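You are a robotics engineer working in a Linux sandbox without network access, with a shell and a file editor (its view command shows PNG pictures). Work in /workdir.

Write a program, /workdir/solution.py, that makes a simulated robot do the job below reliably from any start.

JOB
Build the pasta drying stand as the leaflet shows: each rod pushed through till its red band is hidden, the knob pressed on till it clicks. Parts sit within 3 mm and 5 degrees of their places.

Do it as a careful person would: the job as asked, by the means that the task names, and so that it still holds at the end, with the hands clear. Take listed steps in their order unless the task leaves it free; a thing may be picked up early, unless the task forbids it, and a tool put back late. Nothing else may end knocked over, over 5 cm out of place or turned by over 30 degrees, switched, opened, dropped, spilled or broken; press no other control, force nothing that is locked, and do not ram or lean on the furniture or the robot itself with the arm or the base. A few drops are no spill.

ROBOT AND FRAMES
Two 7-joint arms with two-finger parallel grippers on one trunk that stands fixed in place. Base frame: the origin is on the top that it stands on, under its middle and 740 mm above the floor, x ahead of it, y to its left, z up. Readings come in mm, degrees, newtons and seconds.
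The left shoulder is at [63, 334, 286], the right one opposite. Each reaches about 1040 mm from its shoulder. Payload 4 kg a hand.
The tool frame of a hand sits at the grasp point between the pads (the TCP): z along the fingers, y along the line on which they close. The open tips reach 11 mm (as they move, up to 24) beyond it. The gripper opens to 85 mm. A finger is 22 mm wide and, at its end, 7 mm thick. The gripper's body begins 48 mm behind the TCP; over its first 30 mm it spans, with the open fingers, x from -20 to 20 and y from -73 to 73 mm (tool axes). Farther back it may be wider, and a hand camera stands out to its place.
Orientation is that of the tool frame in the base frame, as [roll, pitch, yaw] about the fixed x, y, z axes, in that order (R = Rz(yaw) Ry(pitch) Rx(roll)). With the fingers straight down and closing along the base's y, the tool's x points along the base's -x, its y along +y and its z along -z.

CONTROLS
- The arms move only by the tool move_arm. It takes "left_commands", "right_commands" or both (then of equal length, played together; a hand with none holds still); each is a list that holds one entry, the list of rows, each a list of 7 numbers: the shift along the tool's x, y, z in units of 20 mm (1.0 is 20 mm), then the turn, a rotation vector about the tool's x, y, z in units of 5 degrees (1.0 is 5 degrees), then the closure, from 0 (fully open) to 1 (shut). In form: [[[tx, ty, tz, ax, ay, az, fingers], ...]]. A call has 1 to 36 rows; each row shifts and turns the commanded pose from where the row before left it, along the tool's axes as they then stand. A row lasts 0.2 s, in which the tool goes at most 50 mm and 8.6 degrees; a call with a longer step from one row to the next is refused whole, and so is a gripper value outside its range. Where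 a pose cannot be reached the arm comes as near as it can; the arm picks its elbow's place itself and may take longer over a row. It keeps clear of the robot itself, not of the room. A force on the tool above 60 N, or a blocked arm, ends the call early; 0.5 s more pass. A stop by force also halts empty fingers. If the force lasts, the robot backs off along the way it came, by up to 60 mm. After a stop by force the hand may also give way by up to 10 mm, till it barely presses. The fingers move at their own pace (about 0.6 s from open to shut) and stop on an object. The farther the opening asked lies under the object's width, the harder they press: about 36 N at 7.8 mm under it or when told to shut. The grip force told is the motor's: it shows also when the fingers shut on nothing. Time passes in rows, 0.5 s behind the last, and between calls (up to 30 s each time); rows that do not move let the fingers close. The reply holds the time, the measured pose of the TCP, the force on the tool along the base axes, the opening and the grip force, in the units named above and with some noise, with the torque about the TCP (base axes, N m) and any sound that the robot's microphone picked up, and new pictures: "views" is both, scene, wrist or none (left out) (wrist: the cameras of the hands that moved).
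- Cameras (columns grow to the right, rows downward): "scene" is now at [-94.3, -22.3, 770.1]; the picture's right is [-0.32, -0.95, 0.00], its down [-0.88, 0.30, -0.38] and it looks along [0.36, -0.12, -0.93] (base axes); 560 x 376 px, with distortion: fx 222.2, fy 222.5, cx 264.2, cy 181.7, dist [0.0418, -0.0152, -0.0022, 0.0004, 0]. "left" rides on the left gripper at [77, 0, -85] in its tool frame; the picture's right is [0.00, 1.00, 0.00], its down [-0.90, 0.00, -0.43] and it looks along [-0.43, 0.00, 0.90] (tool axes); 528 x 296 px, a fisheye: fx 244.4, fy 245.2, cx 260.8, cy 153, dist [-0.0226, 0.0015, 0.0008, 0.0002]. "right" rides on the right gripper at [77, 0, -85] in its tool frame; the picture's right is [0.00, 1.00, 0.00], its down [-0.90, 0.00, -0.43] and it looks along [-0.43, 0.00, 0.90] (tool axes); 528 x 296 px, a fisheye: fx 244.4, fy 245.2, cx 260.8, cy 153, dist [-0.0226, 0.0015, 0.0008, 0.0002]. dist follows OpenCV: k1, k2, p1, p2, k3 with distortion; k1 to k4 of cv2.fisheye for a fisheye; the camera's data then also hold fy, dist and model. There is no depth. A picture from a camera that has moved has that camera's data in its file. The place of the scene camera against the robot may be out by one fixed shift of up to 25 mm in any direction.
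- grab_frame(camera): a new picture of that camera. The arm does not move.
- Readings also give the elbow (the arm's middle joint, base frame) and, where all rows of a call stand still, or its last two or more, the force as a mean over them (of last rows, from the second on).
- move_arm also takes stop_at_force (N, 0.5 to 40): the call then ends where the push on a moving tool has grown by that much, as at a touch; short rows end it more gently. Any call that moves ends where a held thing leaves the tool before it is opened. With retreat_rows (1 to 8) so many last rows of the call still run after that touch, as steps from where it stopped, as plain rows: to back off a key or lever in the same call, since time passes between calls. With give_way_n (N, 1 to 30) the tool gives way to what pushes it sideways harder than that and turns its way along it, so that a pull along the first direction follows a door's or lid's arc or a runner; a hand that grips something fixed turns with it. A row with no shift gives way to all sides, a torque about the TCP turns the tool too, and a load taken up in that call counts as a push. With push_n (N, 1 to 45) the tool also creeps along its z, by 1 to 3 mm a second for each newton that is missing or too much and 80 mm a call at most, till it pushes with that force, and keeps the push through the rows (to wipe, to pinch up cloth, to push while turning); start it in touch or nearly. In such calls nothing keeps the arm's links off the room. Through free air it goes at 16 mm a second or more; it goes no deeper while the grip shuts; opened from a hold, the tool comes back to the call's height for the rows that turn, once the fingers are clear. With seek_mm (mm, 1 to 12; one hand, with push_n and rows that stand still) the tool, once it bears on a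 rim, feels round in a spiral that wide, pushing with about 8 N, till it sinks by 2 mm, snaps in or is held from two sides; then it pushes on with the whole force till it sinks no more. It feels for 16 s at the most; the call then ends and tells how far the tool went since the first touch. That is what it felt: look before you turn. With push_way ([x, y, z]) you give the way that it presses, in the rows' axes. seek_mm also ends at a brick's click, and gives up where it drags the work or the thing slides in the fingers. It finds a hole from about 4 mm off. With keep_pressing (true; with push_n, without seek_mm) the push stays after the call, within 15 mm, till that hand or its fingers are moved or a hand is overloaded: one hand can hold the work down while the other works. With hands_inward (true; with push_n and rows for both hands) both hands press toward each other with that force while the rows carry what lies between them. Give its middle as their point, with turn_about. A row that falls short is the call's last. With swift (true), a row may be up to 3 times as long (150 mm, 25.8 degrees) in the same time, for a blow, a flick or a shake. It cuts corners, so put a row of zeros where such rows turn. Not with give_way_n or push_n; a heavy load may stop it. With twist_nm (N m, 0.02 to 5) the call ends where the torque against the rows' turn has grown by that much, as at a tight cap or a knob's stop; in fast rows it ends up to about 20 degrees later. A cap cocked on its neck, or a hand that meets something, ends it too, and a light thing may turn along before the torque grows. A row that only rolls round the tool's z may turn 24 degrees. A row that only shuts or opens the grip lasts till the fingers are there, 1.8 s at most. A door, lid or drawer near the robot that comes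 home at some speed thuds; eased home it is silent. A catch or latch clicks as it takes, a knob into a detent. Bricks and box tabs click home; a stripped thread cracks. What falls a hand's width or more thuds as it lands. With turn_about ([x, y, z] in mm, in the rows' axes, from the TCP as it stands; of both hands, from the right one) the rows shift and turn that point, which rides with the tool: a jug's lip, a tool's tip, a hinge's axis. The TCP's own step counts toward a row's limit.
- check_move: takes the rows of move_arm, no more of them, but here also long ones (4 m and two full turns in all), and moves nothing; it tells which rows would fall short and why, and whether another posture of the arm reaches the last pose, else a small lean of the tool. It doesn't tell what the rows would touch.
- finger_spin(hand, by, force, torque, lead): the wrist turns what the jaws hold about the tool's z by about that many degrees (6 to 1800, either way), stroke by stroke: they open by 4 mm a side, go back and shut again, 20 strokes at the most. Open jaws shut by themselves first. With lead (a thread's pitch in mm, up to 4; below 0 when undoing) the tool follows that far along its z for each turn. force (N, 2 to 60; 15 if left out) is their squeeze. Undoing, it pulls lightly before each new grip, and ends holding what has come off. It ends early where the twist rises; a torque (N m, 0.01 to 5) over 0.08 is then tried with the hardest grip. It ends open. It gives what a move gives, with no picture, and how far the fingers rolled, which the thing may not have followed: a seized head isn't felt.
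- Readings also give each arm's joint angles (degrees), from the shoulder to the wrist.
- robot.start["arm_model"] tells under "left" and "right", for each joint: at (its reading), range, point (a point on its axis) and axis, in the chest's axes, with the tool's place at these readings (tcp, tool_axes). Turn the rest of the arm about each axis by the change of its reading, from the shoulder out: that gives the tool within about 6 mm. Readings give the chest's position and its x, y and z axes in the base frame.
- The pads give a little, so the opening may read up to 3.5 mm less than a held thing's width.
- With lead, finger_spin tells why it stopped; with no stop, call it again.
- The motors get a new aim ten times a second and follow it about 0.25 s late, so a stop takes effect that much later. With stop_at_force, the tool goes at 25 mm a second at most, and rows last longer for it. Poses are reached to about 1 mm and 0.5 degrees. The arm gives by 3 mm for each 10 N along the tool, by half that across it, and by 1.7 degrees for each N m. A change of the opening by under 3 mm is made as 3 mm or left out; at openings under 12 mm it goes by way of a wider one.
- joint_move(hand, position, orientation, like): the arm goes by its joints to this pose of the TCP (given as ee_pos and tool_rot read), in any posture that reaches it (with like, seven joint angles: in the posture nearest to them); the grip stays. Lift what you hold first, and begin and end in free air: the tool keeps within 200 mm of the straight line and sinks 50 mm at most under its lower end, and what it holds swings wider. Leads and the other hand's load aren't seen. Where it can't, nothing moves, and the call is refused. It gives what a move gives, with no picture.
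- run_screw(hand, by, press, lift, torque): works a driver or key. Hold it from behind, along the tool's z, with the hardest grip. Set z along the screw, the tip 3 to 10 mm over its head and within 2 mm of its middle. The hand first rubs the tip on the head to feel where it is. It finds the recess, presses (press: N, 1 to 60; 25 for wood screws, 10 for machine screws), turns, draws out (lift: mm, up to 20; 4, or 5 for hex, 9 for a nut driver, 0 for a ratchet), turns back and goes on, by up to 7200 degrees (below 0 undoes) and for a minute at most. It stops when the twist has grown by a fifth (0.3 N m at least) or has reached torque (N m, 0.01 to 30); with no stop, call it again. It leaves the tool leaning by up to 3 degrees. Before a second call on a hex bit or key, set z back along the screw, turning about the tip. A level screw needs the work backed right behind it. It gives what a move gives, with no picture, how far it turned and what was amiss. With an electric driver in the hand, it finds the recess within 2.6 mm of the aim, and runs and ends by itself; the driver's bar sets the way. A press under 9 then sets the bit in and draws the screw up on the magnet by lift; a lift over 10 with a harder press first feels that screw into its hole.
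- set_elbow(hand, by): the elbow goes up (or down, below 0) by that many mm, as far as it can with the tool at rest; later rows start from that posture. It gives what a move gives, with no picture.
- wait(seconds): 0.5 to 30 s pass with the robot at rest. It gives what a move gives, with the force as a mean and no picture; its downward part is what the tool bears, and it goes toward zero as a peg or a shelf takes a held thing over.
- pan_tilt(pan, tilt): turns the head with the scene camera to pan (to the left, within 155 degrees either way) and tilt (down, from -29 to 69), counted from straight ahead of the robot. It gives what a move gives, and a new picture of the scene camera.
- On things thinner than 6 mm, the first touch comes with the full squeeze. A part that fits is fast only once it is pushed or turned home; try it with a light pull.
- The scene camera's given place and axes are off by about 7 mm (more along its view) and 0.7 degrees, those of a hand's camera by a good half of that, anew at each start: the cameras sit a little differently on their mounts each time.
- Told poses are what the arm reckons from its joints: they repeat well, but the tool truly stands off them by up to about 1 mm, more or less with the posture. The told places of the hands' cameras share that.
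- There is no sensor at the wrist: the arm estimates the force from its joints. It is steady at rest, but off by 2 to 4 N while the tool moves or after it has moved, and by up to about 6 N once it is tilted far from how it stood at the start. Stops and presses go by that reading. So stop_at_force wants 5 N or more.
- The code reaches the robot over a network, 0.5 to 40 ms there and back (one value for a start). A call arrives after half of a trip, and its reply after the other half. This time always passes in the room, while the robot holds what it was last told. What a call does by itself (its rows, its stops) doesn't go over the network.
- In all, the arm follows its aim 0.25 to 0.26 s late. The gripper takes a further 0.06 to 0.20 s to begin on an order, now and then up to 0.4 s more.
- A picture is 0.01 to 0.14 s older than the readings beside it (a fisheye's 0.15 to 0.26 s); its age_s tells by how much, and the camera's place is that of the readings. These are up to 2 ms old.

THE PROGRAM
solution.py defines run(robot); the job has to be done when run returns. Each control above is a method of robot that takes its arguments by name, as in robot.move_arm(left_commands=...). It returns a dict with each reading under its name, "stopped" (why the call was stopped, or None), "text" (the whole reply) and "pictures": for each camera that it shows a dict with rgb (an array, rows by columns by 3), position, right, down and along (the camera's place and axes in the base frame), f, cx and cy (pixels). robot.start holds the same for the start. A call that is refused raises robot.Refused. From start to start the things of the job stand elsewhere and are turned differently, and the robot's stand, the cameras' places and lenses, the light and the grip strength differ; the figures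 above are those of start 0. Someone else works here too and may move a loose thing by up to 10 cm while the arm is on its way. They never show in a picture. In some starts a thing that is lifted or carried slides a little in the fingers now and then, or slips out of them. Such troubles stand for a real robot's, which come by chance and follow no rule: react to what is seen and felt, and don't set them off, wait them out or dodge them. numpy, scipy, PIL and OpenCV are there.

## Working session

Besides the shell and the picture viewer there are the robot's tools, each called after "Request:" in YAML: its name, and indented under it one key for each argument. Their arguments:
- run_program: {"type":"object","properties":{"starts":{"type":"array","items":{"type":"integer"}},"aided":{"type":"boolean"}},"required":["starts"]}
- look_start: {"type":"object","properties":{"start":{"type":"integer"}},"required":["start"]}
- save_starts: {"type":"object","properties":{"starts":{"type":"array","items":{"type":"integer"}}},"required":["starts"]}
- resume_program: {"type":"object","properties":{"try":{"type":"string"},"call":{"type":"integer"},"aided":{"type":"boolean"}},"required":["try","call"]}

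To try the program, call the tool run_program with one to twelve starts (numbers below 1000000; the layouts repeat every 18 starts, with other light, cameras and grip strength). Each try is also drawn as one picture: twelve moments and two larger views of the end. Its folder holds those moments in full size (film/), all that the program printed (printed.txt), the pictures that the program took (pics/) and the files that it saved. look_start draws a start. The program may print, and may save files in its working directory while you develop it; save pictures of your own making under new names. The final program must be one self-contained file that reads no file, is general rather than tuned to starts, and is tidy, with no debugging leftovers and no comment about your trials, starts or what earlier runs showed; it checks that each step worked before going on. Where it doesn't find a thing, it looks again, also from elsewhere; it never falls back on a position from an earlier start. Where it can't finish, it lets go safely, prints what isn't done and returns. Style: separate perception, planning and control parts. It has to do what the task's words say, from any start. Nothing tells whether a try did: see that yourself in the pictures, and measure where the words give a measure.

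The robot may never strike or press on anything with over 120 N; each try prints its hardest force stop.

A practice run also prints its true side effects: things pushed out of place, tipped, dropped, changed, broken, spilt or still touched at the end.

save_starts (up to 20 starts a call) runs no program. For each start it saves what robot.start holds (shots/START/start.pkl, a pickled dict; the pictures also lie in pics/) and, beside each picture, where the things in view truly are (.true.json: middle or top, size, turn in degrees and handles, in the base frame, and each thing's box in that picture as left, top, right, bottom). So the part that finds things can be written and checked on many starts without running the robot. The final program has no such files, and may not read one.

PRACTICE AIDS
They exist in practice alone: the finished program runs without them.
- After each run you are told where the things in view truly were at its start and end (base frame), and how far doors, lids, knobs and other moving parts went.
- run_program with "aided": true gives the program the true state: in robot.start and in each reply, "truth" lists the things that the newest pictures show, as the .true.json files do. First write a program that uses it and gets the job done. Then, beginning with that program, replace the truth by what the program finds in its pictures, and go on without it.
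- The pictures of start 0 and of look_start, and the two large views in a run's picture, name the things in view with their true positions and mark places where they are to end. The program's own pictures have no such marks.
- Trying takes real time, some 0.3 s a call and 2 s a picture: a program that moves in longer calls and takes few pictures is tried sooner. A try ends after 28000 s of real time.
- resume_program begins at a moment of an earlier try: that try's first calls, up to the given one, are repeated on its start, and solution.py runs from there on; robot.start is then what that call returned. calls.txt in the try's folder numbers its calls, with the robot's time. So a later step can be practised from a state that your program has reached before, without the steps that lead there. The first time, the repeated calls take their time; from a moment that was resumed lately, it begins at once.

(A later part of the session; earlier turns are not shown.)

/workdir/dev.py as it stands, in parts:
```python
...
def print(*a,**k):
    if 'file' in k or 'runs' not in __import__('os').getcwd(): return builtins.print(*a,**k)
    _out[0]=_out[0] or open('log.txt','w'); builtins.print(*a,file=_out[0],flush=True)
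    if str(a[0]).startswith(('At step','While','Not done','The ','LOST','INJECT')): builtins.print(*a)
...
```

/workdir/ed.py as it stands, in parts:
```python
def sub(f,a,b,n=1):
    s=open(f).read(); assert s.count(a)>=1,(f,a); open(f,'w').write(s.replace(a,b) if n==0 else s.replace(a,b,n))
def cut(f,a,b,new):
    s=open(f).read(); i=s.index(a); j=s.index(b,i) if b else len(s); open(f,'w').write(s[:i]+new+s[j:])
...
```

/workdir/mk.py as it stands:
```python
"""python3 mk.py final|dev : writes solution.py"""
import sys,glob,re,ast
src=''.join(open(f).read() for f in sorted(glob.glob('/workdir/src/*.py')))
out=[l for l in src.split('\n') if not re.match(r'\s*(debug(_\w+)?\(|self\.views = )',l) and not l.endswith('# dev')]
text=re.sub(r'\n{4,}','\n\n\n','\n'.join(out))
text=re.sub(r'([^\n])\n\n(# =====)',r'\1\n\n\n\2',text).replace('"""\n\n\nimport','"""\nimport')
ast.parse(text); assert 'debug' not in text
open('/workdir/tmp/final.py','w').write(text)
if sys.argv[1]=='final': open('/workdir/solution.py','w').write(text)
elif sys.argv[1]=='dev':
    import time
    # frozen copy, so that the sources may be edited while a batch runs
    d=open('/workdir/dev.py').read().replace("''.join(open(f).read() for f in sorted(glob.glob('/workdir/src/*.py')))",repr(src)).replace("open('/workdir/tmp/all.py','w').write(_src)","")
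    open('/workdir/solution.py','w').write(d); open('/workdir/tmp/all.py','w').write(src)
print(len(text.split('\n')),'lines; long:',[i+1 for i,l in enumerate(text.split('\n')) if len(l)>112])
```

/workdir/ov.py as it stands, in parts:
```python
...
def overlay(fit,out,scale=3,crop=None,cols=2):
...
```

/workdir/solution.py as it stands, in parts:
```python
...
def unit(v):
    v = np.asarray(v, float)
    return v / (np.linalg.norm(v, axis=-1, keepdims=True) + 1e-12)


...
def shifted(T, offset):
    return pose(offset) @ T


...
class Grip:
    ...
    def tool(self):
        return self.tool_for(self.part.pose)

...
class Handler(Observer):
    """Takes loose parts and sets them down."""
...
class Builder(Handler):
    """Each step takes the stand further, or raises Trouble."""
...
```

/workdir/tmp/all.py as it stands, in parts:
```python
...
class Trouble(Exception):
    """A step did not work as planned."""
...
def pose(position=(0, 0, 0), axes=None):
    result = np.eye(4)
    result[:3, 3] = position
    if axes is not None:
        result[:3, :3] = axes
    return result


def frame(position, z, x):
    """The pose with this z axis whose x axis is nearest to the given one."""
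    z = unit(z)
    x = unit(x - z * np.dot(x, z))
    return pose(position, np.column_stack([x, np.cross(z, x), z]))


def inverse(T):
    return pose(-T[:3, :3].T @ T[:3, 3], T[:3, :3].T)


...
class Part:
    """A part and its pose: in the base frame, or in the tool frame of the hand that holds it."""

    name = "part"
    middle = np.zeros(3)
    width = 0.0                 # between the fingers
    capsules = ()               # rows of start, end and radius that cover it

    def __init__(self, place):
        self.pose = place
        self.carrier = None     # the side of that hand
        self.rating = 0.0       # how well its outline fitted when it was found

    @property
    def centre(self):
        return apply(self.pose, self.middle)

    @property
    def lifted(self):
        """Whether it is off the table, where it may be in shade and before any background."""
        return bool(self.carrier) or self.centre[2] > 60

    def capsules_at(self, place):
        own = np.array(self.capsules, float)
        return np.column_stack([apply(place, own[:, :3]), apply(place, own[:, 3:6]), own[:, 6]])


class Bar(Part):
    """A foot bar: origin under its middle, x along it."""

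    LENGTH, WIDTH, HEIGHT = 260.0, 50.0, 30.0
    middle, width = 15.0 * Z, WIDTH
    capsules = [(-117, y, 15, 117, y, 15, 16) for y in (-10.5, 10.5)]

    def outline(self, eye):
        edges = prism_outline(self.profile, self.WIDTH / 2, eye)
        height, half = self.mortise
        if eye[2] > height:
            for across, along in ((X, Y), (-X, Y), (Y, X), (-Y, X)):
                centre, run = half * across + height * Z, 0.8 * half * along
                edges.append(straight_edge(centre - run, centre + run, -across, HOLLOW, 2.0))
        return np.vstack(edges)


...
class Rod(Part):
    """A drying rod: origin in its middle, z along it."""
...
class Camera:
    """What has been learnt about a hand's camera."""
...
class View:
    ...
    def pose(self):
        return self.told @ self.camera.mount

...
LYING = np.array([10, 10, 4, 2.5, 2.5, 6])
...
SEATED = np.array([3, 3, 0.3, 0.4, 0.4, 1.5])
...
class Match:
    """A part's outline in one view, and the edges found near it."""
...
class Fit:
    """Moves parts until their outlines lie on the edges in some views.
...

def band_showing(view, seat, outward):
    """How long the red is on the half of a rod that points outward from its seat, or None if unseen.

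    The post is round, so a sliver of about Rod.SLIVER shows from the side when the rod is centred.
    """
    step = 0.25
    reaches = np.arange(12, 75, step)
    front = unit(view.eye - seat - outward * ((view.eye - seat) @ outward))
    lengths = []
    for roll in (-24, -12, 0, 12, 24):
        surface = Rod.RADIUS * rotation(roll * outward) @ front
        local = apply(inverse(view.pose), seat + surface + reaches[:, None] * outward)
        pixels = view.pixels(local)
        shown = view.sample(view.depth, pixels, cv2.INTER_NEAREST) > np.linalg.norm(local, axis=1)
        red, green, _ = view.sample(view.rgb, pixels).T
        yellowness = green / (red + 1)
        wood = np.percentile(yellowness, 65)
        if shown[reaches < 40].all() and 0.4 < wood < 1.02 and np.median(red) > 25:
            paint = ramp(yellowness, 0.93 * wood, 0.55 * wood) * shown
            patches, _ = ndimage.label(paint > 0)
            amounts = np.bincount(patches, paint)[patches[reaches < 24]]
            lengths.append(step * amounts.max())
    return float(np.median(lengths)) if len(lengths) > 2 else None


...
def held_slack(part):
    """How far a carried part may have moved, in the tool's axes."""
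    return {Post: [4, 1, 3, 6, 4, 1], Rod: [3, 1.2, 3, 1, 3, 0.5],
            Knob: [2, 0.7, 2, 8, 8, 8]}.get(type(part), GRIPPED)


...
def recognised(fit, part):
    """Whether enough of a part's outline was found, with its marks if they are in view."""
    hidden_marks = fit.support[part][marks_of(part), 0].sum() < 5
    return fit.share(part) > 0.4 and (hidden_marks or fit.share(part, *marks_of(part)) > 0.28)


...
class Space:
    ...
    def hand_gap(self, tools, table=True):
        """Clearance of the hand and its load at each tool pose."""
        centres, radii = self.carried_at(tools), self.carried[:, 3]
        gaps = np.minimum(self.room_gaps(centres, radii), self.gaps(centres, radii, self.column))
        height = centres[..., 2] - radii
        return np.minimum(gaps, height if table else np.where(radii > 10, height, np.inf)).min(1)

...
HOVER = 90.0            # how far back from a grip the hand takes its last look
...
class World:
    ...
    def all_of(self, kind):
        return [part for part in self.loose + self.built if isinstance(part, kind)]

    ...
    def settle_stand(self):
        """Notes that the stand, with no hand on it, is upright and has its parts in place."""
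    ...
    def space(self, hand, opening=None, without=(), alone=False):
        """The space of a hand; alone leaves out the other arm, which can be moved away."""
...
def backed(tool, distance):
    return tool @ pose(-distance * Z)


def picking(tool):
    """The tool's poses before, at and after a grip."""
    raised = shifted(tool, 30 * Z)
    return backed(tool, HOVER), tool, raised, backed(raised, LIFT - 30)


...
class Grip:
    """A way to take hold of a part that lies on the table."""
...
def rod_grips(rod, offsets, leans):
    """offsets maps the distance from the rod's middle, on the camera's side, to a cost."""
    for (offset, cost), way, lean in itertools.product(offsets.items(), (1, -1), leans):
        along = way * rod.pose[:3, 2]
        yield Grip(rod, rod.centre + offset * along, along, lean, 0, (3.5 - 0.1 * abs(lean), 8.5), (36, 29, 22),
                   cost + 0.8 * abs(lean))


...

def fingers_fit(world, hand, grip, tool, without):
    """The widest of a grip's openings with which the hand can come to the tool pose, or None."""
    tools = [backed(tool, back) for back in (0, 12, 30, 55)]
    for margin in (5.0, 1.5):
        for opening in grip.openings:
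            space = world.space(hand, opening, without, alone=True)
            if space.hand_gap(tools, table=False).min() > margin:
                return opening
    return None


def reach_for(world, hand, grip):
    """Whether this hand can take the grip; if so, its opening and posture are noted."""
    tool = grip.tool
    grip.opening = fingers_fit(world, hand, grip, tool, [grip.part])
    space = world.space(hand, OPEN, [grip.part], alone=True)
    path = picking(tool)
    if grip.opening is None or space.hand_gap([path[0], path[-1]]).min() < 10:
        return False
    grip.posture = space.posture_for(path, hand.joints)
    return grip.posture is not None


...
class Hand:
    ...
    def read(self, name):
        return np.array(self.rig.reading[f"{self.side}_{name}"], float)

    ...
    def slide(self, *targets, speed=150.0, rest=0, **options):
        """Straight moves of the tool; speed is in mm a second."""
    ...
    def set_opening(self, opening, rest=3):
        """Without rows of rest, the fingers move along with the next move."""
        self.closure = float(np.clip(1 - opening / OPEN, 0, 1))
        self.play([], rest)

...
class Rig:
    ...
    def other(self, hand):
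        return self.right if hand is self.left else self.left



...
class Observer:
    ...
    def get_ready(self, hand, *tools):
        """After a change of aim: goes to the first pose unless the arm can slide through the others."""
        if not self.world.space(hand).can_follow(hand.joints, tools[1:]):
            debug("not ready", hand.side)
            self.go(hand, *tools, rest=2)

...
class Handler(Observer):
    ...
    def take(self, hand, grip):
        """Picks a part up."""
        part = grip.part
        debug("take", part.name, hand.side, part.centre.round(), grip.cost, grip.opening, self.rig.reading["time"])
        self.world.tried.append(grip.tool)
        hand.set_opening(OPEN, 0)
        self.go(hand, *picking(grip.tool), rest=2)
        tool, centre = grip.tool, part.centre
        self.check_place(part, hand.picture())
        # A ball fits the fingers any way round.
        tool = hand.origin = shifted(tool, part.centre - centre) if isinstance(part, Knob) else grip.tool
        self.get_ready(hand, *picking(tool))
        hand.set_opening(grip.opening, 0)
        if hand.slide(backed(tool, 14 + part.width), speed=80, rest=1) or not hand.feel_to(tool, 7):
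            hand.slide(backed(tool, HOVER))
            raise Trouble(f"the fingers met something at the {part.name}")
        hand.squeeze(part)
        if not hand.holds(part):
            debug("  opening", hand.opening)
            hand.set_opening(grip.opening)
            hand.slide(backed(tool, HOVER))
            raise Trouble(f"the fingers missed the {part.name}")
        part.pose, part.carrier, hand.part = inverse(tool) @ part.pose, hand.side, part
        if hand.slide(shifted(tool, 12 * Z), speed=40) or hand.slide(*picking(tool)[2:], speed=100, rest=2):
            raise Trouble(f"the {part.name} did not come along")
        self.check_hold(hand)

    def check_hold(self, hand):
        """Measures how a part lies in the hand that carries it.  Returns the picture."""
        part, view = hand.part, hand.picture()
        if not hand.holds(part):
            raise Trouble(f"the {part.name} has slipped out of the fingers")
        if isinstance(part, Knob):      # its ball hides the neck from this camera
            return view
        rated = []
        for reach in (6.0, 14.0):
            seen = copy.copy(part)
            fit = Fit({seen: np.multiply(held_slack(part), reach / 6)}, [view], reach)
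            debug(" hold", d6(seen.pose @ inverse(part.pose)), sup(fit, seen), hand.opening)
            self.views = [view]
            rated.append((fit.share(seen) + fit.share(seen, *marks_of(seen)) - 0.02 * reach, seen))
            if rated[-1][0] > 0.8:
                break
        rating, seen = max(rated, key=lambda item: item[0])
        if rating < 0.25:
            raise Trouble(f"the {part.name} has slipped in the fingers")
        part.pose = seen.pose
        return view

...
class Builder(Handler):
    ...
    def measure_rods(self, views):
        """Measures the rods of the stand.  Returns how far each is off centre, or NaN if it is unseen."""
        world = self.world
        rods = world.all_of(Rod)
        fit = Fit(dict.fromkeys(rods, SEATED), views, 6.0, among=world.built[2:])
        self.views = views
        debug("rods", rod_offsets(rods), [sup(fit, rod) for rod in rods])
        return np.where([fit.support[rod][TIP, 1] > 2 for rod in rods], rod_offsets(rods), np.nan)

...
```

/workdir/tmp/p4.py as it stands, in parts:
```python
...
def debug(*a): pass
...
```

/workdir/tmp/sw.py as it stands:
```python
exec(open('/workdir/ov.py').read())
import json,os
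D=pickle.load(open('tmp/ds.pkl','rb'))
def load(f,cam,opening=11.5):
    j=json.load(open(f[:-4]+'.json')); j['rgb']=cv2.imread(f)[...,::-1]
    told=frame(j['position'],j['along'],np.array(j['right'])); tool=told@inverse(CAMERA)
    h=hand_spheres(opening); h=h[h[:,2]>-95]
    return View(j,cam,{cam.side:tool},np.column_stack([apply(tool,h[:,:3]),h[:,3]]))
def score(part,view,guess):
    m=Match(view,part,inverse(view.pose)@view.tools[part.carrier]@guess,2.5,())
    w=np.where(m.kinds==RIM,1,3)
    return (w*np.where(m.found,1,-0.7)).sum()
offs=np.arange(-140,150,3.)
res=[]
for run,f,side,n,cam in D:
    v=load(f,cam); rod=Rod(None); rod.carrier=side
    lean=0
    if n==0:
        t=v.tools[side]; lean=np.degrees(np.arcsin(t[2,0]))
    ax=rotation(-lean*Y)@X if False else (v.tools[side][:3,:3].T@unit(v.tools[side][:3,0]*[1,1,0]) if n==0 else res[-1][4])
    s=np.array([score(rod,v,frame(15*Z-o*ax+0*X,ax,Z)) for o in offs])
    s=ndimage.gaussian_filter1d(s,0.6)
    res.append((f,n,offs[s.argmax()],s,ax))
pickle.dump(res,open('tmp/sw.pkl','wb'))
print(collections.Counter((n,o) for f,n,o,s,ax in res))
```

```bash
cd /workdir && cat ed.py; cat > tmp/e1.py <<'E'
from ed import *
cut(P,'def fingers_fit(','def reach_for(','''def fingers_fit(world, hand, grip, tool, without, least=1.5):
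    """The widest of a grip's openings that leaves good room beside the fingers, else the narrowest.

    Returns None if even that one leaves less than the least room on the way to the tool pose.
    """
    tools = [backed(tool, back) for back in (0, 12, 30, 55)]
    for opening in grip.openings:
        room = world.space(hand, opening, without, alone=True).hand_gap(tools, table=False).min()
        if room > 7:
            break
    return opening if room > least else None


''')
sub(P,'''        yield Grip(rod, rod.centre + offset * along, along, lean, 0, (3.5 - 0.1 * abs(lean), 8.5), (36, 29, 22),
                   cost + 0.8 * abs(lean))''','''        yield Grip(rod, rod.centre + offset * along, along, lean, 0, (3.5 - 0.1 * abs(lean), 8.5),
                   (36, 29, 22, 18), cost + 0.8 * abs(lean))''')
sub(J,'''        self.get_ready(hand, *picking(tool))
        hand.set_opening(grip.opening, 0)
        if hand.slide(backed(tool, 14''','''        opening = fingers_fit(self.world, hand, grip, tool, [part], least=-0.5)
        if opening is None:
            raise Trouble(f"there is no room for the fingers at the {part.name}")
        self.get_ready(hand, *picking(tool))
        hand.set_opening(opening, 0)
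        if hand.slide(backed(tool, 14''')
sub(J,'''            hand.set_opening(grip.opening)
            hand.slide(backed(tool, HOVER))
            raise Trouble(f"the fingers missed the {part.name}")''','''            hand.set_opening(opening)
            hand.slide(backed(tool, HOVER))
            raise Trouble(f"the fingers missed the {part.name}")''')
sub(J,'''        if rating < 0.25:
            raise Trouble(f"the {part.name} has slipped in the fingers")''','''        if rating < 0.25 or lengthwise_shift(seen, [view]):
            raise Trouble(f"the {part.name} does not lie in the fingers as it should")''')
sub(F,'''def band_showing(''','''def lengthwise_shift(part, views, among=()):
    """How far a long part lies along its axis from its pose, if that is clearly beyond a fit's reach."""
    shifts = np.arange(-105, 106, 3.0)
    scores = np.zeros(len(shifts))
    for view in views:
        base = inverse(view.pose) @ view.tools[part.carrier] if part.carrier else inverse(view.pose)
        blinds = [capsule for other in among if other is not part
                  for capsule in other.capsules_at(base @ other.pose)]
        for i, shift in enumerate(shifts):
            match = Match(view, part, base @ part.pose @ pose(shift * part.axis), 2.5, blinds)
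            scores[i] += np.where(match.kinds == RIM, 1, 3) @ np.where(match.found, 1, -0.7)
    scores = ndimage.gaussian_filter1d(scores, 0.6)
    debug("  lengthwise", part.name, shifts[scores.argmax()], scores.max(), scores[np.abs(shifts) < 5].max())
    return shifts[scores.argmax()] if scores.max() > scores[np.abs(shifts) < 5].max() + 20 else 0.0


def band_showing(''')
sub(B,'''    middle = np.zeros(3)
    width = 0.0 ''','''    middle = np.zeros(3)
    axis = Z                    # along its length
    width = 0.0 ''')
sub(B,'''    middle, width = 15.0 * Z, WIDTH''','''    middle, axis, width = 15.0 * Z, X, WIDTH''')
E
PYTHONPATH=. python3 tmp/e1.py; cat > tmp/fs.py <<'E'
exec(open('/workdir/ov.py').read())
rng=np.random.default_rng(0)
for f in sorted(glob.glob('runs/03[78]_*/step12.pkl')):
    job=pickle.load(open(f,'rb')); w=job.world; w.settle_stand(); views=job.views
    rods=w.all_of(Rod); fit=Fit(dict.fromkeys(rods,SEATED),views,6.0,among=w.built[2:])
    out=[]; t=time.time()
    for k in rng.choice(9,4,replace=False):
        rod=rods[k]; true=rod.pose; d=rng.choice([-60,-25,-9,0,9,25,60])
        rod.pose=true@pose(d*Z); debug=lambda *a:out.append('%d:%+d->%+d (%.0f/%.0f)'%(k,d,a[2],a[3],a[4]))
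        lengthwise_shift(rod,views,w.built[2:]); rod.pose=true
    print(f[5:17],len(views),out,'%.1f'%(time.time()-t))
E
python3 tmp/fs.py
```

```text
def sub(f,a,b,n=1):
    s=open(f).read(); assert s.count(a)>=1,(f,a); open(f,'w').write(s.replace(a,b) if n==0 else s.replace(a,b,n))
def cut(f,a,b,new):
    s=open(f).read(); i=s.index(a); j=s.index(b,i) if b else len(s); open(f,'w').write(s[:i]+new+s[j:])
A='src/a_head.py'; B='src/b_parts.py'; V='src/c1_view.py'; F='src/c2_fit.py'; D='src/c3_find.py'
K='src/d_kin.py'; S='src/e_space.py'; H='src/g_hand.py'; P='src/f_plan.py'; J='src/h_job.py'
037_start144 2 ['2:-60->+60 (189/-30)', '7:-25->+24 (190/38)', '5:+25->-24 (163/39)', '4:+9->-9 (176/62)'] 1.5
037_start145 2 ['5:+0->+0 (168/168)', '8:+60->-60 (142/-15)', '3:-25->+24 (199/37)', '4:+25->-27 (158/31)'] 1.8
037_start146 2 ['7:+25->-24 (174/51)', '0:+25->-27 (153/5)', '4:-25->+24 (165/43)', '3:-60->+60 (190/-43)'] 1.7
037_start147 2 ['4:-9->+6 (147/121)', '5:-60->+60 (122/-89)', '8:-60->+60 (145/-37)', '0:-60->+57 (151/-30)'] 2.0
037_start148 2 ['0:-9->+9 (153/50)', '7:+0->+0 (187/187)', '5:+60->-60 (153/-29)', '4:+25->-24 (175/31)'] 1.7
037_start149 2 ['5:+9->-9 (138/87)', '2:-9->+9 (169/103)', '8:+60->-60 (139/-11)', '7:-60->+60 (179/-48)'] 2.0
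037_start150 2 ['4:+0->+0 (117/117)', '6:+25->-24 (115/-24)', '3:+60->-60 (143/-56)', '5:-60->+60 (97/-80)'] 1.2
037_start151 2 ['3:+25->-24 (167/37)', '6:+9->-9 (180/73)', '5:+0->+0 (164/164)', '2:-9->+9 (160/77)'] 1.2
037_start152 2 ['7:+9->-9 (160/83)', '8:-60->+60 (165/-56)', '4:-60->+60 (183/-38)', '2:-9->+9 (180/71)'] 1.1
038_start153 2 ['8:-60->+60 (153/-21)', '2:-60->+60 (170/-15)', '6:+9->-9 (177/70)', '4:-9->+9 (178/65)'] 1.1
038_start154 2 ['3:-25->+24 (185/30)', '1:+25->-24 (163/30)', '6:-60->+60 (175/-59)', '4:+0->+0 (172/172)'] 1.1
038_start155 2 ['8:+60->-57 (183/8)', '1:-9->+6 (149/96)', '6:+60->-60 (174/-47)', '2:+9->-12 (169/71)'] 1.1
038_start156 2 ['8:-60->+60 (183/-22)', '6:+0->+0 (176/176)', '1:+9->-9 (145/34)', '5:+25->-27 (175/43)'] 1.2
038_start157 2 ['2:-60->+60 (177/-34)', '3:-9->+9 (180/70)', '5:+60->-60 (191/-29)', '4:+9->-9 (179/83)'] 1.5
038_start158 2 ['8:+25->-24 (193/52)', '4:-9->+9 (179/75)', '6:+0->+0 (174/174)', '2:-9->+9 (180/113)'] 1.2
038_start159 2 ['6:+25->-24 (175/35)', '0:+9->-9 (143/37)', '3:+60->-60 (176/-38)', '1:+60->-60 (167/-36)'] 1.3
038_start160 2 ['1:+60->-60 (168/-20)', '0:+60->-60 (146/-34)', '7:-60->+63 (167/-27)', '6:-60->+60 (183/-53)'] 2.3
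038_start161 2 ['7:+0->+3 (201/201)', '5:+60->-60 (155/-50)', '0:-9->+6 (146/81)', '8:+60->-60 (167/-10)'] 2.3
```

```bash
cd /workdir && cat > tmp/e1.py <<'E'
from ed import *
sub(J,'''        rods = world.all_of(Rod)
        fit = Fit(dict.fromkeys(rods, SEATED), views, 6.0, among=world.built[2:])
        self.views = views
''','''        rods, among = world.all_of(Rod), world.built[2:]
        fit = Fit(dict.fromkeys(rods, SEATED), views, 6.0, among=among)
        for rod in rods:
            if shift := lengthwise_shift(rod, views, among):
                rod.pose = rod.pose @ pose(shift * Z)
                fit = Fit(dict.fromkeys(rods, SEATED), views, 4.0, among=among)
        self.views = views
''')
E
PYTHONPATH=. python3 tmp/e1.py; cat > tmp/bd.py <<'E'
exec(open('/workdir/tmp/sw.py').read().split("offs=np")[0])
for f,cam in (('runs/040_start208/pics/178_left.png','left'),('runs/037_start145/pics/539_right.png','right'),('runs/038_start154/pics/030_right.png','right'),('runs/039_start171/pics/028_left.png','left')):
    c=Camera(cam); v=load(f,c); v=load(f,c)
    col=266 if '178' in f else 260
    print(f,c.tint)
    red=np.where(v.rgb[:200,col,0]>1.8*v.rgb[:200,col,1])[0]
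    for r in (red.min()-5,red.min()+3,(red.min()+red.max())//2,red.max()-3,red.max()+5) if len(red) else []:
        print('  ',r,v.rgb[r,col],'wood %.2f warm %.2f red %.2f'%(v.wood[r,col],v.warm[r,col],v.red[r,col]))
E
python3 tmp/bd.py
```

```text
runs/040_start208/pics/178_left.png [-0.15 -0.33]
   54 [255. 255. 184.] wood 1.00 warm 1.00 red 0.00
   62 [255.  78.  56.] wood 0.00 warm 0.00 red 1.00
   81 [254.  74.  57.] wood 0.00 warm 0.00 red 1.00
   101 [254.  75.  55.] wood 0.00 warm 0.00 red 1.00
   109 [255. 254. 181.] wood 1.00 warm 1.00 red 0.00
runs/037_start145/pics/539_right.png [-0.18 -0.24]
   105 [223. 177. 114.] wood 1.00 warm 1.00 red 0.00
   113 [175.  46.  35.] wood 0.00 warm 0.00 red 1.00
   150 [167.  49.  37.] wood 0.00 warm 0.00 red 1.00
   187 [137.  46.  40.] wood 0.00 warm 0.00 red 1.00
   195 [85. 70. 54.] wood 0.62 warm 1.00 red 0.00
runs/038_start154/pics/030_right.png [-0.13 -0.25]
runs/039_start171/pics/028_left.png [-0.18 -0.28]
   101 [253. 227. 158.] wood 1.00 warm 1.00 red 0.00
   109 [222.  64.  51.] wood 0.00 warm 0.00 red 1.00
   141 [209.  55.  42.] wood 0.00 warm 0.00 red 1.00
   173 [179.  47.  36.] wood 0.00 warm 0.00 red 1.00
   181 [223. 179. 113.] wood 1.00 warm 1.00 red 0.00
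```

```bash
cd /workdir && cat > tmp/bd.py <<'E'
exec(open('/workdir/tmp/sw.py').read().split("offs=np")[0])
c=Camera('left')
for f,depth,op in (('167',15,11.5),('173',15,11.5),('178',105,36)):
    v=load(f'runs/040_start208/pics/{f}_left.png',c,op); v=load(f'runs/040_start208/pics/{f}_left.png',c,op)
    t=v.tools['left']; rod=Rod(frame(depth*Z+45*X,X,Z))
    if depth<20: rod.carrier='left'; fit=Fit({rod:held_slack(rod)},[v],6.0); print(f,rod.centre,sup(fit,rod))
    else:
        rod.pose=t@rod.pose; c0=rod.centre; fit=Fit({rod:LYING*[1,1,.25,.3,.3,1]},[v],9.0); print(f,c0,rod.centre-c0,sup(fit,rod),recognised(fit,rod)); overlay(fit,'tmp/m.png',2)
E
python3 tmp/bd.py
```

```text
167 [45.91 -0.22 16.89] 30/35 10/10
173 [46.2  -0.24 16.01] 30/35 10/10
178 [239.04  79.15   8.18] [ 3.57 -4.44 -0.17] 54/54 7/7 10/10 True
```

```bash
cd /workdir && cat tmp/inj.py; cat > tmp/inj2.py <<'E'

# ---- injected lengthwise errors
_takes = collections.Counter()
_take, _check_place, _hide = Handler.take, Handler.check_place, Builder.hide_band
_plan = {('upper foot bar', 1): 30, ('post', 1): -35, ('rod', 2): -70, ('rod', 5): -13, ('rod', 7): 12}
def take(self, hand, grip):
    _takes[grip.part.name] += 1
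    self._inject = _plan.get((grip.part.name, _takes[grip.part.name])), grip
    _take(self, hand, grip)
def check_place(self, part, view):
    _check_place(self, part, view)
    d, grip = self._inject; self._inject = None, None
    if d:
        print('INJECT', part.name, d)
        part.pose = shifted(part.pose, d * unit(grip.tool[:3, 0] * [1, 1, 0]))
def hide_band(self, seat, outward, home):
    home = _hide(self, seat, outward, home)
    if len(self.world.built) == 11:
        print('INJECT rod left 22 mm out')
        self.right.slide(shifted(self.right.aim, 22 * outward), speed=25, rest=2)
    return home
Handler.take, Handler.check_place, Builder.hide_band = take, check_place, hide_band
E
python3 mk.py dev; cat tmp/inj2.py >> solution.py; (OMP_NUM_THREADS=1 timeout 400 python3 fake.py 0 3 7 2>&1 | tail -20)
```

```text
import os as _os
_start=int(_os.getcwd().split('start')[-1]) if 'start' in _os.getcwd() else 0
_rng=np.random.default_rng(_start); _cnt=collections.Counter(); _take=Handler.take
_PLAN={'LowerBar':(1,),'UpperBar':(1,),'Post':(1,),'Knob':(1,),'Rod':(1,4,8)}
def _inj_take(self,hand,grip):
    _take(self,hand,grip)
    k=type(grip.part).__name__; _cnt[k]+=1
    if _cnt[k] in _PLAN.get(k,()):
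        d=_rng.normal(0,8,3)*[1,1,0]; a=_rng.normal(0,5)
        print('INJECT',k,d.round(),round(a))
        hand.slide(turned(shifted(hand.aim,d),a*Z,hand.aim[:3,3]),speed=60)
        c=hand.closure; hand.set_opening(grip.part.width+10,2); hand.closure=c; hand.play([],3)
        raise Trouble('injected drop')
Handler.take=_inj_take
2793 lines; long: []
    ~~~~~~~~~~~~~~~^^
  File "/workdir/tmp/all.py", line 2403, in clear_site
    self.put_aside(part)
    ~~~~~~~~~~~~~~^^^^^^
  File "/workdir/tmp/all.py", line 2321, in put_aside
    if not (self.move(part) or any(map(self.move, neighbours(self.world, part))) and self.move(part)):
            ~~~~~~~~~^^^^^^
  File "/workdir/tmp/all.py", line 2315, in move
    self.take(*plan[:2])
    ~~~~~~~~~^^^^^^^^^^^
  File "/workdir/tmp/all.py", line 2258, in take
    self.check_hold(hand)
    ~~~~~~~~~~~~~~~^^^^^^
  File "/workdir/tmp/all.py", line 2277, in check_hold
    if rating < 0.25 or lengthwise_shift(seen, [view]):
                        ~~~~~~~~~~~~~~~~^^^^^^^^^^^^^^
  File "/workdir/tmp/all.py", line 658, in lengthwise_shift
    base = inverse(view.pose) @ view.tools[part.carrier] if part.carrier else inverse(view.pose)
                   ^^^^^^^^^
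AttributeError: 'types.SimpleNamespace' object has no attribute 'pose'
```

Request:
run_program:
  starts: [205,181]

```text
start 205: the program ran to its end; ended at 1704 s after 985 calls; force stops 0; side effects: none; picture: runs/050_start205/film.png
truly, at the start (base frame, mm): lower foot bar middle [171.0, -208.0, 15.0], turned 102.0 degrees; upper foot bar middle [212.0, 32.0, 15.0], turned -16.0 degrees; drilled post middle [219.0, 162.0, 27.0], turned 90.0 degrees; drying rod middle [247.0, -717.0, 6.0], turned 11.0 degrees; drying rod middle [225.0, -627.0, 18.0], turned 180.0 degrees; drying rod middle [225.0, -598.0, 18.0], turned 180.0 degrees; drying rod middle [225.0, -569.0, 18.0], turned 180.0 degrees; drying rod middle [225.0, -541.0, 18.0], turned 180.0 degrees; drying rod middle [225.0, -512.0, 18.0], turned 180.0 degrees; drying rod middle [225.0, -483.0, 18.0], turned 180.0 degrees; drying rod middle [225.0, -454.0, 18.0], turned 180.0 degrees; drying rod middle [225.0, -425.0, 18.0], turned 180.0 degrees; acorn knob middle [303.0, -194.0, 17.0], turned -13.0 degrees
truly, at the end (base frame, mm): lower foot bar middle [277.0, -109.0, 15.0], turned 141.0 degrees; upper foot bar middle [277.0, -109.0, 15.0], turned -130.0 degrees; drilled post middle [278.0, -109.0, 174.0], turned -40.0 degrees; drying rod middle [277.0, -109.0, 311.0], turned -60.0 degrees; drying rod middle [278.0, -109.0, 291.0], turned 99.0 degrees; drying rod middle [278.0, -109.0, 271.0], turned 80.0 degrees; drying rod middle [277.0, -110.0, 211.0], turned 18.0 degrees; drying rod middle [278.0, -109.0, 251.0], turned 59.0 degrees; drying rod middle [278.0, -110.0, 231.0], turned 39.0 degrees; drying rod middle [279.0, -110.0, 171.0], turned -19.0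 degrees; drying rod middle [278.0, -109.0, 191.0], turned 0.0 degrees; drying rod middle [278.0, -109.0, 151.0], turned -39.0 degrees; acorn knob middle [278.0, -109.0, 353.0], turned -107.0 degrees; brood frame middle [135.0, 711.0, 65.0], turned 90.0 degrees
INJECT upper foot bar 30
At step 2: the upper foot bar does not lie in the fingers as it should.
At step 2: the fingers met something at the upper foot bar.
INJECT post -35
At step 3: the post does not lie in the fingers as it should.
INJECT rod -70
At step 5: the rod does not lie in the fingers as it should.
INJECT rod -13
At step 7: there is no room for the fingers at the rod.
INJECT rod 12
INJECT rod left 22 mm out
At step 13: the rods cannot all be seen to be centred.
The stand is built.

start 181: the program ran to its end; ended at 1648 s after 950 calls; force stops 0; side effects: none; picture: runs/050_start181/film.png
truly, at the start (base frame, mm): lower foot bar middle [312.0, 63.0, 15.0], turned -90.0 degrees; upper foot bar middle [142.0, 489.0, 15.0], turned 4.0 degrees; drilled post middle [269.0, 412.0, 27.0], turned 90.0 degrees; drying rod middle [275.0, -407.0, 18.0], turned 180.0 degrees; drying rod middle [275.0, -377.0, 18.0], turned 180.0 degrees; drying rod middle [275.0, -348.0, 18.0], turned 180.0 degrees; drying rod middle [315.0, -486.0, 6.0], turned 169.0 degrees; drying rod middle [275.0, -291.0, 18.0], turned 180.0 degrees; drying rod middle [275.0, -262.0, 18.0], turned 180.0 degrees; drying rod middle [275.0, -233.0, 18.0], turned 180.0 degrees; drying rod middle [152.0, -97.0, 6.0], turned -180.0 degrees; drying rod middle [403.0, 17.0, 6.0], turned -105.0 degrees; acorn knob middle [228.0, 153.0, 17.0], turned 142.0 degrees
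truly, at the end (base frame, mm): lower foot bar middle [237.0, 0.0, 15.0], turned -20.0 degrees; upper foot bar middle [237.0, 0.0, 15.0], turned 70.0 degrees; drilled post middle [237.0, 0.0, 174.0], turned -20.0 degrees; drying rod middle [237.0, 0.0, 311.0], turned -41.0 degrees; drying rod middle [237.0, 0.0, 231.0], turned 60.0 degrees; drying rod middle [237.0, 0.0, 251.0], turned 80.0 degrees; drying rod middle [238.0, 0.0, 271.0], turned 100.0 degrees; drying rod middle [237.0, 0.0, 191.0], turned 20.0 degrees; drying rod middle [237.0, 1.0, 211.0], turned 40.0 degrees; drying rod middle [237.0, 0.0, 151.0], turned -20.0 degrees; drying rod middle [237.0, -1.0, 291.0], turned 118.0 degrees; drying rod middle [236.0, 0.0, 171.0], turned 0.0 degrees; acorn knob middle [237.0, 0.0, 353.0], turned -23.0 degrees
At step 1: the fingers missed the knob.
INJECT upper foot bar 30
At step 2: the left arm has no free path to [178. 492. 113.].
INJECT post -35
At step 3: the left arm has no free path to [246.  -2. 215.].
INJECT rod -70
At step 4: the rod does not lie in the fingers as it should.
INJECT rod -13
At step 6: there is no room for the fingers at the rod.
INJECT rod 12
At step 8: the rod did not come along.
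LOST rod [ 403.2 -348.1   98. ]
At step 10: the right arm was stopped on its way (stopped in row 12 (right hand): the held thing left the tool; the commanded pose is now the measured one).
LOST rod [ 471.9 -303.7  330.7]
INJECT rod left 22 mm out
The stand is built.
```

```bash
cd /workdir && grep -n -E "lengthwise|INJECT|At step|^rods|^shift|LOST|HEARD" runs/050_start205/log.txt | awk '!/lengthwise/ || ($4>6 || $4<-6 || $5>$6+5)' | cut -c1-200 | head -70
```

```text
13:  lengthwise lower foot bar 0.0 115.73 115.73
15:  lengthwise lower foot bar 0.0 116.69 116.69
20:INJECT upper foot bar 30
23:  lengthwise upper foot bar 30.0 100.7 -28.25
24:At step 2: the upper foot bar does not lie in the fingers as it should.
32:At step 2: the fingers met something at the upper foot bar.
40:  lengthwise upper foot bar 0.0 89.03 89.03
48:INJECT post -35
51:  lengthwise post 36.0 70.8 -18.99
52:At step 3: the post does not lie in the fingers as it should.
99:INJECT rod -70
102:At step 5: the rod does not lie in the fingers as it should.
156:INJECT rod -13
157:At step 7: there is no room for the fingers at the rod.
192:INJECT rod 12
267:INJECT rod left 22 mm out
296:  lengthwise rod -21.0 130.38 59.91
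298:rods [  0.97   1.44   0.47   0.4    0.85   0.26   0.27 -21.86  -0.59] ['86/105 28/28', '106/130 28/28', '129/143 28/28 0/3', '130/143 28/28 0/1', '119/144 28/28 0/2', '130/142 21/21 0/5', '131/146
299:shift right [ 283.2  -141.01  291.07] 21.86 1.0 29 [-0.08  0.49 -0.87]
310:  lengthwise rod -12.0 137.47 63.89
312:rods [  0.33   1.77   1.2    1.73   2.14   1.98   2.23 -19.28   0.93] ['31/90 14/28 0/3', '56/135 14/28 0/5', '126/143 28/28 0/6', '125/145 28/28 0/7', '127/146 28/28 0/1', '126/142 21/21', '127/1
313:shift left [ 278.8  -114.11  231.34] -2.14 1.0 29 [-0.38 -0.33 -0.87]
318:shift left [ 278.34 -114.27  251.12] -1.98 2.0 29 [-0.34 -0.62 -0.71]
320:shift left [ 279.06 -114.19  271.19] -2.23 1.0 29 [-0.07 -0.49 -0.87]
322:shift left [ 282.29 -135.04  291.11] 19.28 1.0 29 [ 0.09 -0.49 -0.87]
334:rods [-1.14  0.61  1.24  3.04  2.17  2.42  3.1  -6.04  4.02] ['45/101 14/28', '55/135 14/28 0/3', '58/145 14/28 0/3', '51/146 14/21 0/7', '68/146 21/28 0/5', '115/146 28/28 0/2', '131/147 28/28 0/
335:shift left [ 281.78 -117.44  211.34] -3.04 1.0 29 [ 0.48  0.15 -0.87]
338:shift left [ 279.5  -114.66  231.1 ] -2.17 1.0 29 [-0.39 -0.32 -0.87]
340:shift left [ 277.93 -113.67  251.29] -2.42 1.0 29 [-0.25 -0.43 -0.87]
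342:shift left [ 278.47 -113.57  271.48] -3.1 1.0 29 [-0.08 -0.49 -0.87]
344:shift right [ 279.39 -122.65  291.35] 6.04 5.0 29 [-0.14  0.85 -0.5 ]
346:shift left [ 278.49 -111.94  311.24] -4.02 1.0 29 [ 0.25 -0.43 -0.87]
360:rods [-0.61  1.58  1.57  2.3   1.6  -1.33 -3.12 -6.76 -3.96] ['27/90 14/28 0/3', '58/133 13/28 0/4', '53/143 14/28 0/5', '128/145 28/28 0/9', '131/148 26/28 0/1', '127/141 21/23', '126/141 28/28',
361:shift left [ 279.6  -112.38  211.53] -2.3 1.0 29 [-0.47 -0.16 -0.87]
363:shift right [ 278.47 -118.84  271.14] 3.12 1.0 29 [ 0.08  0.49 -0.87]
365:shift right [ 280.78 -122.07  291.15] 6.76 1.0 29 [-0.08  0.49 -0.87]
367:shift right [ 281.64 -118.24  311.34] 3.96 1.0 29 [-0.25  0.43 -0.87]
370:  lengthwise rod -27.0 46.08 36.49
378:rods [-1.2   1.4   1.67  1.51  2.57 -0.06  1.46  1.26  0.7 ] ['64/115 14/28', '58/135 14/28 0/5', '57/147 14/28 0/10', '60/144 14/28 0/4', '106/150 28/28', '117/150 20/21', '127/148 28/28 0/2', '1
379:shift left [ 278.91 -113.02  231.21] -2.57 5.0 29 [-0.68 -0.54 -0.5 ]
381:At step 13: the rods cannot all be seen to be centred.
394:rods [-0.08  0.79  0.36 -0.79 -3.22 -4.   -2.76 -2.98 -2.87] ['92/118 28/28 0/3', '110/135 28/28 0/3', '134/144 28/28 0/4', '133/149 28/28 0/4', '115/151 28/28', '125/148 20/21 0/1', '124/146 28/2
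395:shift left [ 275.77 -112.28  231.25] 3.22 4.0 29 [ 0.2   0.16 -0.97]
399:shift left [ 276.42 -113.71  251.42] 4.0 4.0 29 [-0.13 -0.22 -0.97]
401:shift left [ 277.76 -112.8   271.39] 2.76 5.0 29 [-0.14 -0.85 -0.5 ]
404:shift right [ 278.59 -113.    291.24] 2.98 1.0 29 [-0.08  0.49 -0.87]
406:shift left [ 278.63 -113.08  311.26] 2.87 1.0 29 [ 0.25 -0.43 -0.87]
417:rods [-0.02  0.57  0.06 -1.08 -0.43 -0.51 -0.15  0.95  0.56] ['89/103 27/27 0/7', '100/120 28/28 0/6', '113/130 28/28 0/5', '116/141 28/28 0/5', '126/140 28/28 0/4', '114/138 28/28 0/2', '105/141 
433:  HEARD heard: snap 1679.4
445:rods [ 0.41  1.14  0.52 -0.44  0.04 -0.03  0.15 -0.23  0.53] ['74/100 28/28', '112/132 28/28', '129/143 28/28', '128/148 14/14 0/1', '109/142 28/28 0/3', '112/137 28/28 0/5', '131/138 28/28 0/6', 
```

```bash
cd /workdir && grep -n -B14 -A3 -E "At step (2|3|8)" runs/050_start181/log.txt | cut -c1-170; grep "check rod" runs/050_start*/log.txt | cut -c1-100
```

```text
35-  swing right [ 54.  32.  -0. 102.  -0.  47.  31.] None
36-  swing right [ 54.  30.  -0. 106.   0.  44.  36.] None
37-check lower foot bar [ 0.49 -0.52 -0.  ] 82/86 28/28
38- hold [-0.21  0.65  1.55  0.2  -0.05 -0.08] 51/53 5/28 50.0
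39- hold [-0.23  1.31  1.67  0.29 -0.07 -0.08] 51/53 5/28 50.0
40-  lengthwise lower foot bar 0.0 120.6 120.6
41- hold [1.39 0.43 0.11 0.04 0.17 0.05] 51/53 14/28 50.0
42-  lengthwise lower foot bar 0.0 116.98 116.98
43-check lower foot bar [ 0.09  0.36 -0.  ] 85/85 28/28
44-== step 1 done at 200.3 cpu 44
45-take upper foot bar left [143. 491.  15.] 7.2 74 200.3
46-check upper foot bar [ 0.33 -0.87 -0.  ] 76/108 28/28
47-INJECT upper foot bar 30
48-not ready left
49:At step 2: the left arm has no free path to [178. 492. 113.].
50-== TROUBLE 2 at 206.2
51-  swing right [  32.   11.    3.  104.    9.   84. -123.] None
52-  swing right [  32.   10.    0.  105.   10.   83. -123.] None
--
55-take upper foot bar left [143. 491.  15.] 7.2 74 240.6
56-check upper foot bar [ 0.43 -1.05 -0.  ] 76/108 28/28
57- hold [-0.38  0.55  0.84 -0.1   0.1  -0.43] 43/76 20/28 50.0
58-  lengthwise upper foot bar 0.0 59.05 59.05
59- upper [-1.38 -0.84 61.44  0.21 -3.32  0.13] 39/77 20/28 78/112 14/28
60- upper [ 0.13 -0.43 23.63 -0.14  0.08 -0.02] 44/77 28/28 86/112 8/28
61- upper [ 0.34 -1.74 -0.58 -0.19 -0.09  0.  ] 43/77 28/28 88/112 22/28
62-== step 2 done at 277.1 cpu 53
63-take post left [269. 414.  26.] 3.0 62 277.1
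64-check post [-0.13 -0.48  0.15] 89/99 20/30 48/48
65-INJECT post -35
66- hold [ 0.59  0.74 -0.46 -1.65  0.28  0.02] 0/57 0/10 37.6
67- hold [ -5.19  -0.7    0.9  -40.06   0.27   0.  ] 50/58 14/14 37.6
68-  lengthwise post 0.0 83.22 83.22
69:At step 3: the left arm has no free path to [246.  -2. 215.].
70-== TROUBLE 3 at 290.6
71-  swing left [  0.  16.   9. 120.  -9.  52. -74.] None
72-  swing left [  8.  16.   5. 109. -12.  70.   6.] None
--
237-  settle -1.2
238-  settle -0.64
239-  settle 0.16
240- sliver 0.98
241- band 0.85
242-  stop left None 18.76 0.38 [ 0.9 -1.7 -2.2] 58.0 906.6
243-== step 7 done at 906.6 cpu 112
244-steady -21.25 [235.28  -4.36 280.16] -179.04 -0.64
245-  swing left [101.  24.   0.  95.  40.  93.  47.] None
246- post [1.41 1.15 0.11] [0.01 0.05 0.03] 60/76 62/70
247- post [-1.09  0.83  0.39] [ 0.16 -0.07  0.15] 30/55 46/61
248-take rod right [ 275. -347.   16.] 20.13 18 925.6
249-check rod [ 0.53 -1.32  0.42] 64/64 7/7 10/10
250-  stop right stopped in row 5 (right hand): the held thing left the tool; the commanded pose is now the measured one 0.96 0.12 [-0.7 -1.   0.8] 0.0 935.9
251:At step 8: the rod did not come along.
252-== TROUBLE 6 at 935.9
253-LOST rod [ 403.2 -348.1   98. ]
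254-  stop left None 15.77 0.24 [ 0.1 -0.6 -0.5] 58.0 939.7
runs/050_start181/log.txt:check rod [-0.73 -0.09 -0.29] 52/52 7/7 10/10
runs/050_start181/log.txt:check rod [-1.79 -9.09 -0.18] 52/52 7/7 10/10
runs/050_start181/log.txt:check rod [-1.72 -3.25 -1.12] 60/68 7/7 10/10
runs/050_start181/log.txt:check rod [-0.34 -0.93  0.06] 64/64 7/7 10/10
runs/050_start181/log.txt:check rod [-2.2  -3.89 -1.51] 64/68 7/7 10/10
runs/050_start181/log.txt:check rod [ 0.02 -0.36  0.2 ] 63/64 7/7 10/10
runs/050_start181/log.txt:check rod [-0.14 -1.44  0.37] 64/64 7/7 10/10
runs/050_start181/log.txt:check rod [ 0.11 -2.36  0.49] 65/66 7/7 10/10
runs/050_start181/log.txt:check rod [ 0.53 -1.32  0.42] 64/64 7/7 10/10
runs/050_start181/log.txt:check rod [ 0.01 -0.8   0.09] 63/64 7/7 10/10
runs/050_start181/log.txt:check rod [-0.01 -0.82  0.12] 64/64 7/7 10/10
runs/050_start181/log.txt:check rod [ 1.05 -0.28  0.51] 64/66 7/7 10/10
runs/050_start181/log.txt:check rod [ 0.15 -0.64 -0.27] 68/68 7/7 10/10
runs/050_start181/log.txt:check rod [-0.57 -0.49 -0.21] 68/68 7/7 10/10
runs/050_start181/log.txt:check rod [ 1.53  0.32 -0.06] 64/64 5/7 10/10
runs/050_start205/log.txt:check rod [-0.75 -0.48  0.15] 66/66 7/7 10/10
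runs/050_start205/log.txt:check rod [-0.56 -0.1  -0.2 ] 66/66 7/7 10/10
runs/050_start205/log.txt:check rod [-0.49  0.18  0.1 ] 66/66 7/7 10/10
runs/050_start205/log.txt:check rod [ 0.28 -0.27  0.34] 66/66 7/7 10/10
runs/050_start205/log.txt:check rod [0.04 0.01 1.07] 62/64 7/7 10/10
runs/050_start205/log.txt:check rod [-0.11  0.29 -0.15] 66/66 7/7 10/10
runs/050_start205/log.txt:check rod [-0.57  0.11 -0.11] 64/66 7/7 10/10
runs/050_start205/log.txt:check rod [-0.14 -0.14  1.  ] 64/64 6/7 10/10
runs/050_start205/log.txt:check rod [-0.33  0.57 -0.27] 66/66 7/7 10/10
runs/050_start205/log.txt:check rod [-1.18  0.49 -0.55] 65/66 7/7 10/10
runs/050_start205/log.txt:check rod [-0.46  0.37 -0.66] 66/66 7/7 10/10
```

```bash
cd /workdir && sed -n 24,38p runs/050_start205/log.txt | cut -c1-200; echo; grep -h "^ line" runs/03[789]_*/log.txt | grep "', '.*', '" | sed "s/.*\['//; s/',.*//" | awk '{split($2,a,"/"); printf "%.1f\n", a[1]/(a[2]+3)}' | sort | uniq -c;  grep -h "^ line" runs/037_start14[45]/log.txt | cut -c1-220; for r in runs/03[789]_*; do echo -n "$(basename $r): "; grep -E "^rods|^shift|== step 13" $r/log.txt | awk '/^rods/{printf "R "} /^shift/{printf "s "} /step 13/{printf "| "}'; echo; done
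```

```text
At step 2: the upper foot bar does not lie in the fingers as it should.
== TROUBLE 1 at 137.0
found [('lower', 281, -124, 15, 0.88), ('upper', 212, 30, 15, 0.81), ('post', 218, 161, 26, 0.86), ('rod', 225, -456, 19, 0.97), ('rod', 225, -427, 19, 0.97), ('rod', 224, -514, 16, 0.97), ('rod', 224
== step 1 done at 174.9 cpu 49
take upper foot bar right [212.  30.  15.] 0.0 74 174.9
check upper foot bar [0.02 0.08 0.  ] 74/106 27/28
  stop right stopped in row 12 (right hand): the force on the tool changed by as much as was asked; the commanded pose now lies on the row's line, as far along as the tool got 18.29 0.36 [-0.6 -0.4  1
  stop right stopped in row 3 (right hand): the force on the tool changed by as much as was asked; the commanded pose now lies on the row's line, as far along as the tool got 17.71 0.32 [-0.9 -0.8  0.
At step 2: the fingers met something at the upper foot bar.
== TROUBLE 2 at 191.8
  swing right [  32.   10.    0.  105.   10.   83. -123.] None
found [('lower', 281, -124, 15, 0.87), ('upper', 303, 62, 15, 0.85), ('post', 218, 161, 26, 0.87), ('rod', 224, -543, 17, 0.97), ('rod', 224, -514, 16, 0.97), ('rod', 225, -427, 19, 0.97), ('rod', 225
== step 1 done at 220.2 cpu 58
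take upper foot bar right [303.  62.  15.] 0.0 74 220.2
check upper foot bar [-0.49  0.71  0.  ] 74/90 28/28

      3 0.4
     20 0.5
     15 0.6
      5 0.7
      1 0.8
 line [ 1.23  0.15  2.68  0.03 -0.    0.03] [ 1.19  2.29 66.08 -0.14 -0.19 -0.03] ['142/175 31/60 54/61', '162/229 1/56', '127/198 56/56']
 line [-0.19  0.09  0.23 -0.06 -0.08  0.13] [-0.69 -0.64 32.45 -0.2   0.03 -0.07] ['175/229 55/90 54/61', '256/341 1/84', '175/277 73/74']
 line [ 2.27  0.07  0.03 -1.63  0.83 -0.91] [-1.47 -1.62 36.8   1.3  -2.14  0.02] ['81/114', '77/122 2/14']
 line [ 0.14  0.06  0.21 -1.12 -0.38  0.64] [ 0.11  0.8  20.61 -0.58 -0.52 -0.  ] ['103/145', '134/196 8/28']
 line [-0.92  0.93 -1.41  0.01  0.1  -0.2 ] [-2.09  1.43 64.17  0.07 -0.17 -0.03] ['119/154 35/60 40/40', '124/210 3/56', '152/256 56/56']
 line [ 0.1   0.21 -0.07  0.05  0.02 -0.06] [-0.16  0.11 32.34  0.07 -0.24  0.08] ['167/212 52/90 43/49', '202/324 9/78', '207/372 66/68']
 line [-1.45 -0.06  3.1   1.48  3.48  0.54] [-0.59 -1.09 32.13 -1.1   0.33  0.  ] ['76/103', '61/144 0/30']
 line [-0.05  0.01  0.29 -0.27 -0.06  0.09] [-0.56 -0.4  19.77 -0.06 -0.13 -0.  ] ['78/105', '57/144 0/30']
037_start144: R | R | 
037_start145: R | R | 
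037_start146: R | R | 
037_start147: R | R | 
037_start148: R | R | 
037_start149: R | R | 
037_start150: R | R | 
037_start151: R | R | 
037_start152: R | R | 
038_start153: R | R | 
038_start154: R | R | 
038_start155: R | R | 
038_start156: R | R | 
038_start157: R | R | 
038_start158: R | R | 
038_start159: R | R | 
038_start160: R | R | 
038_start161: R | R | 
039_start163: R | R | 
039_start171: R | R | 
039_start172: R | R | 
039_start178: R | R | 
```

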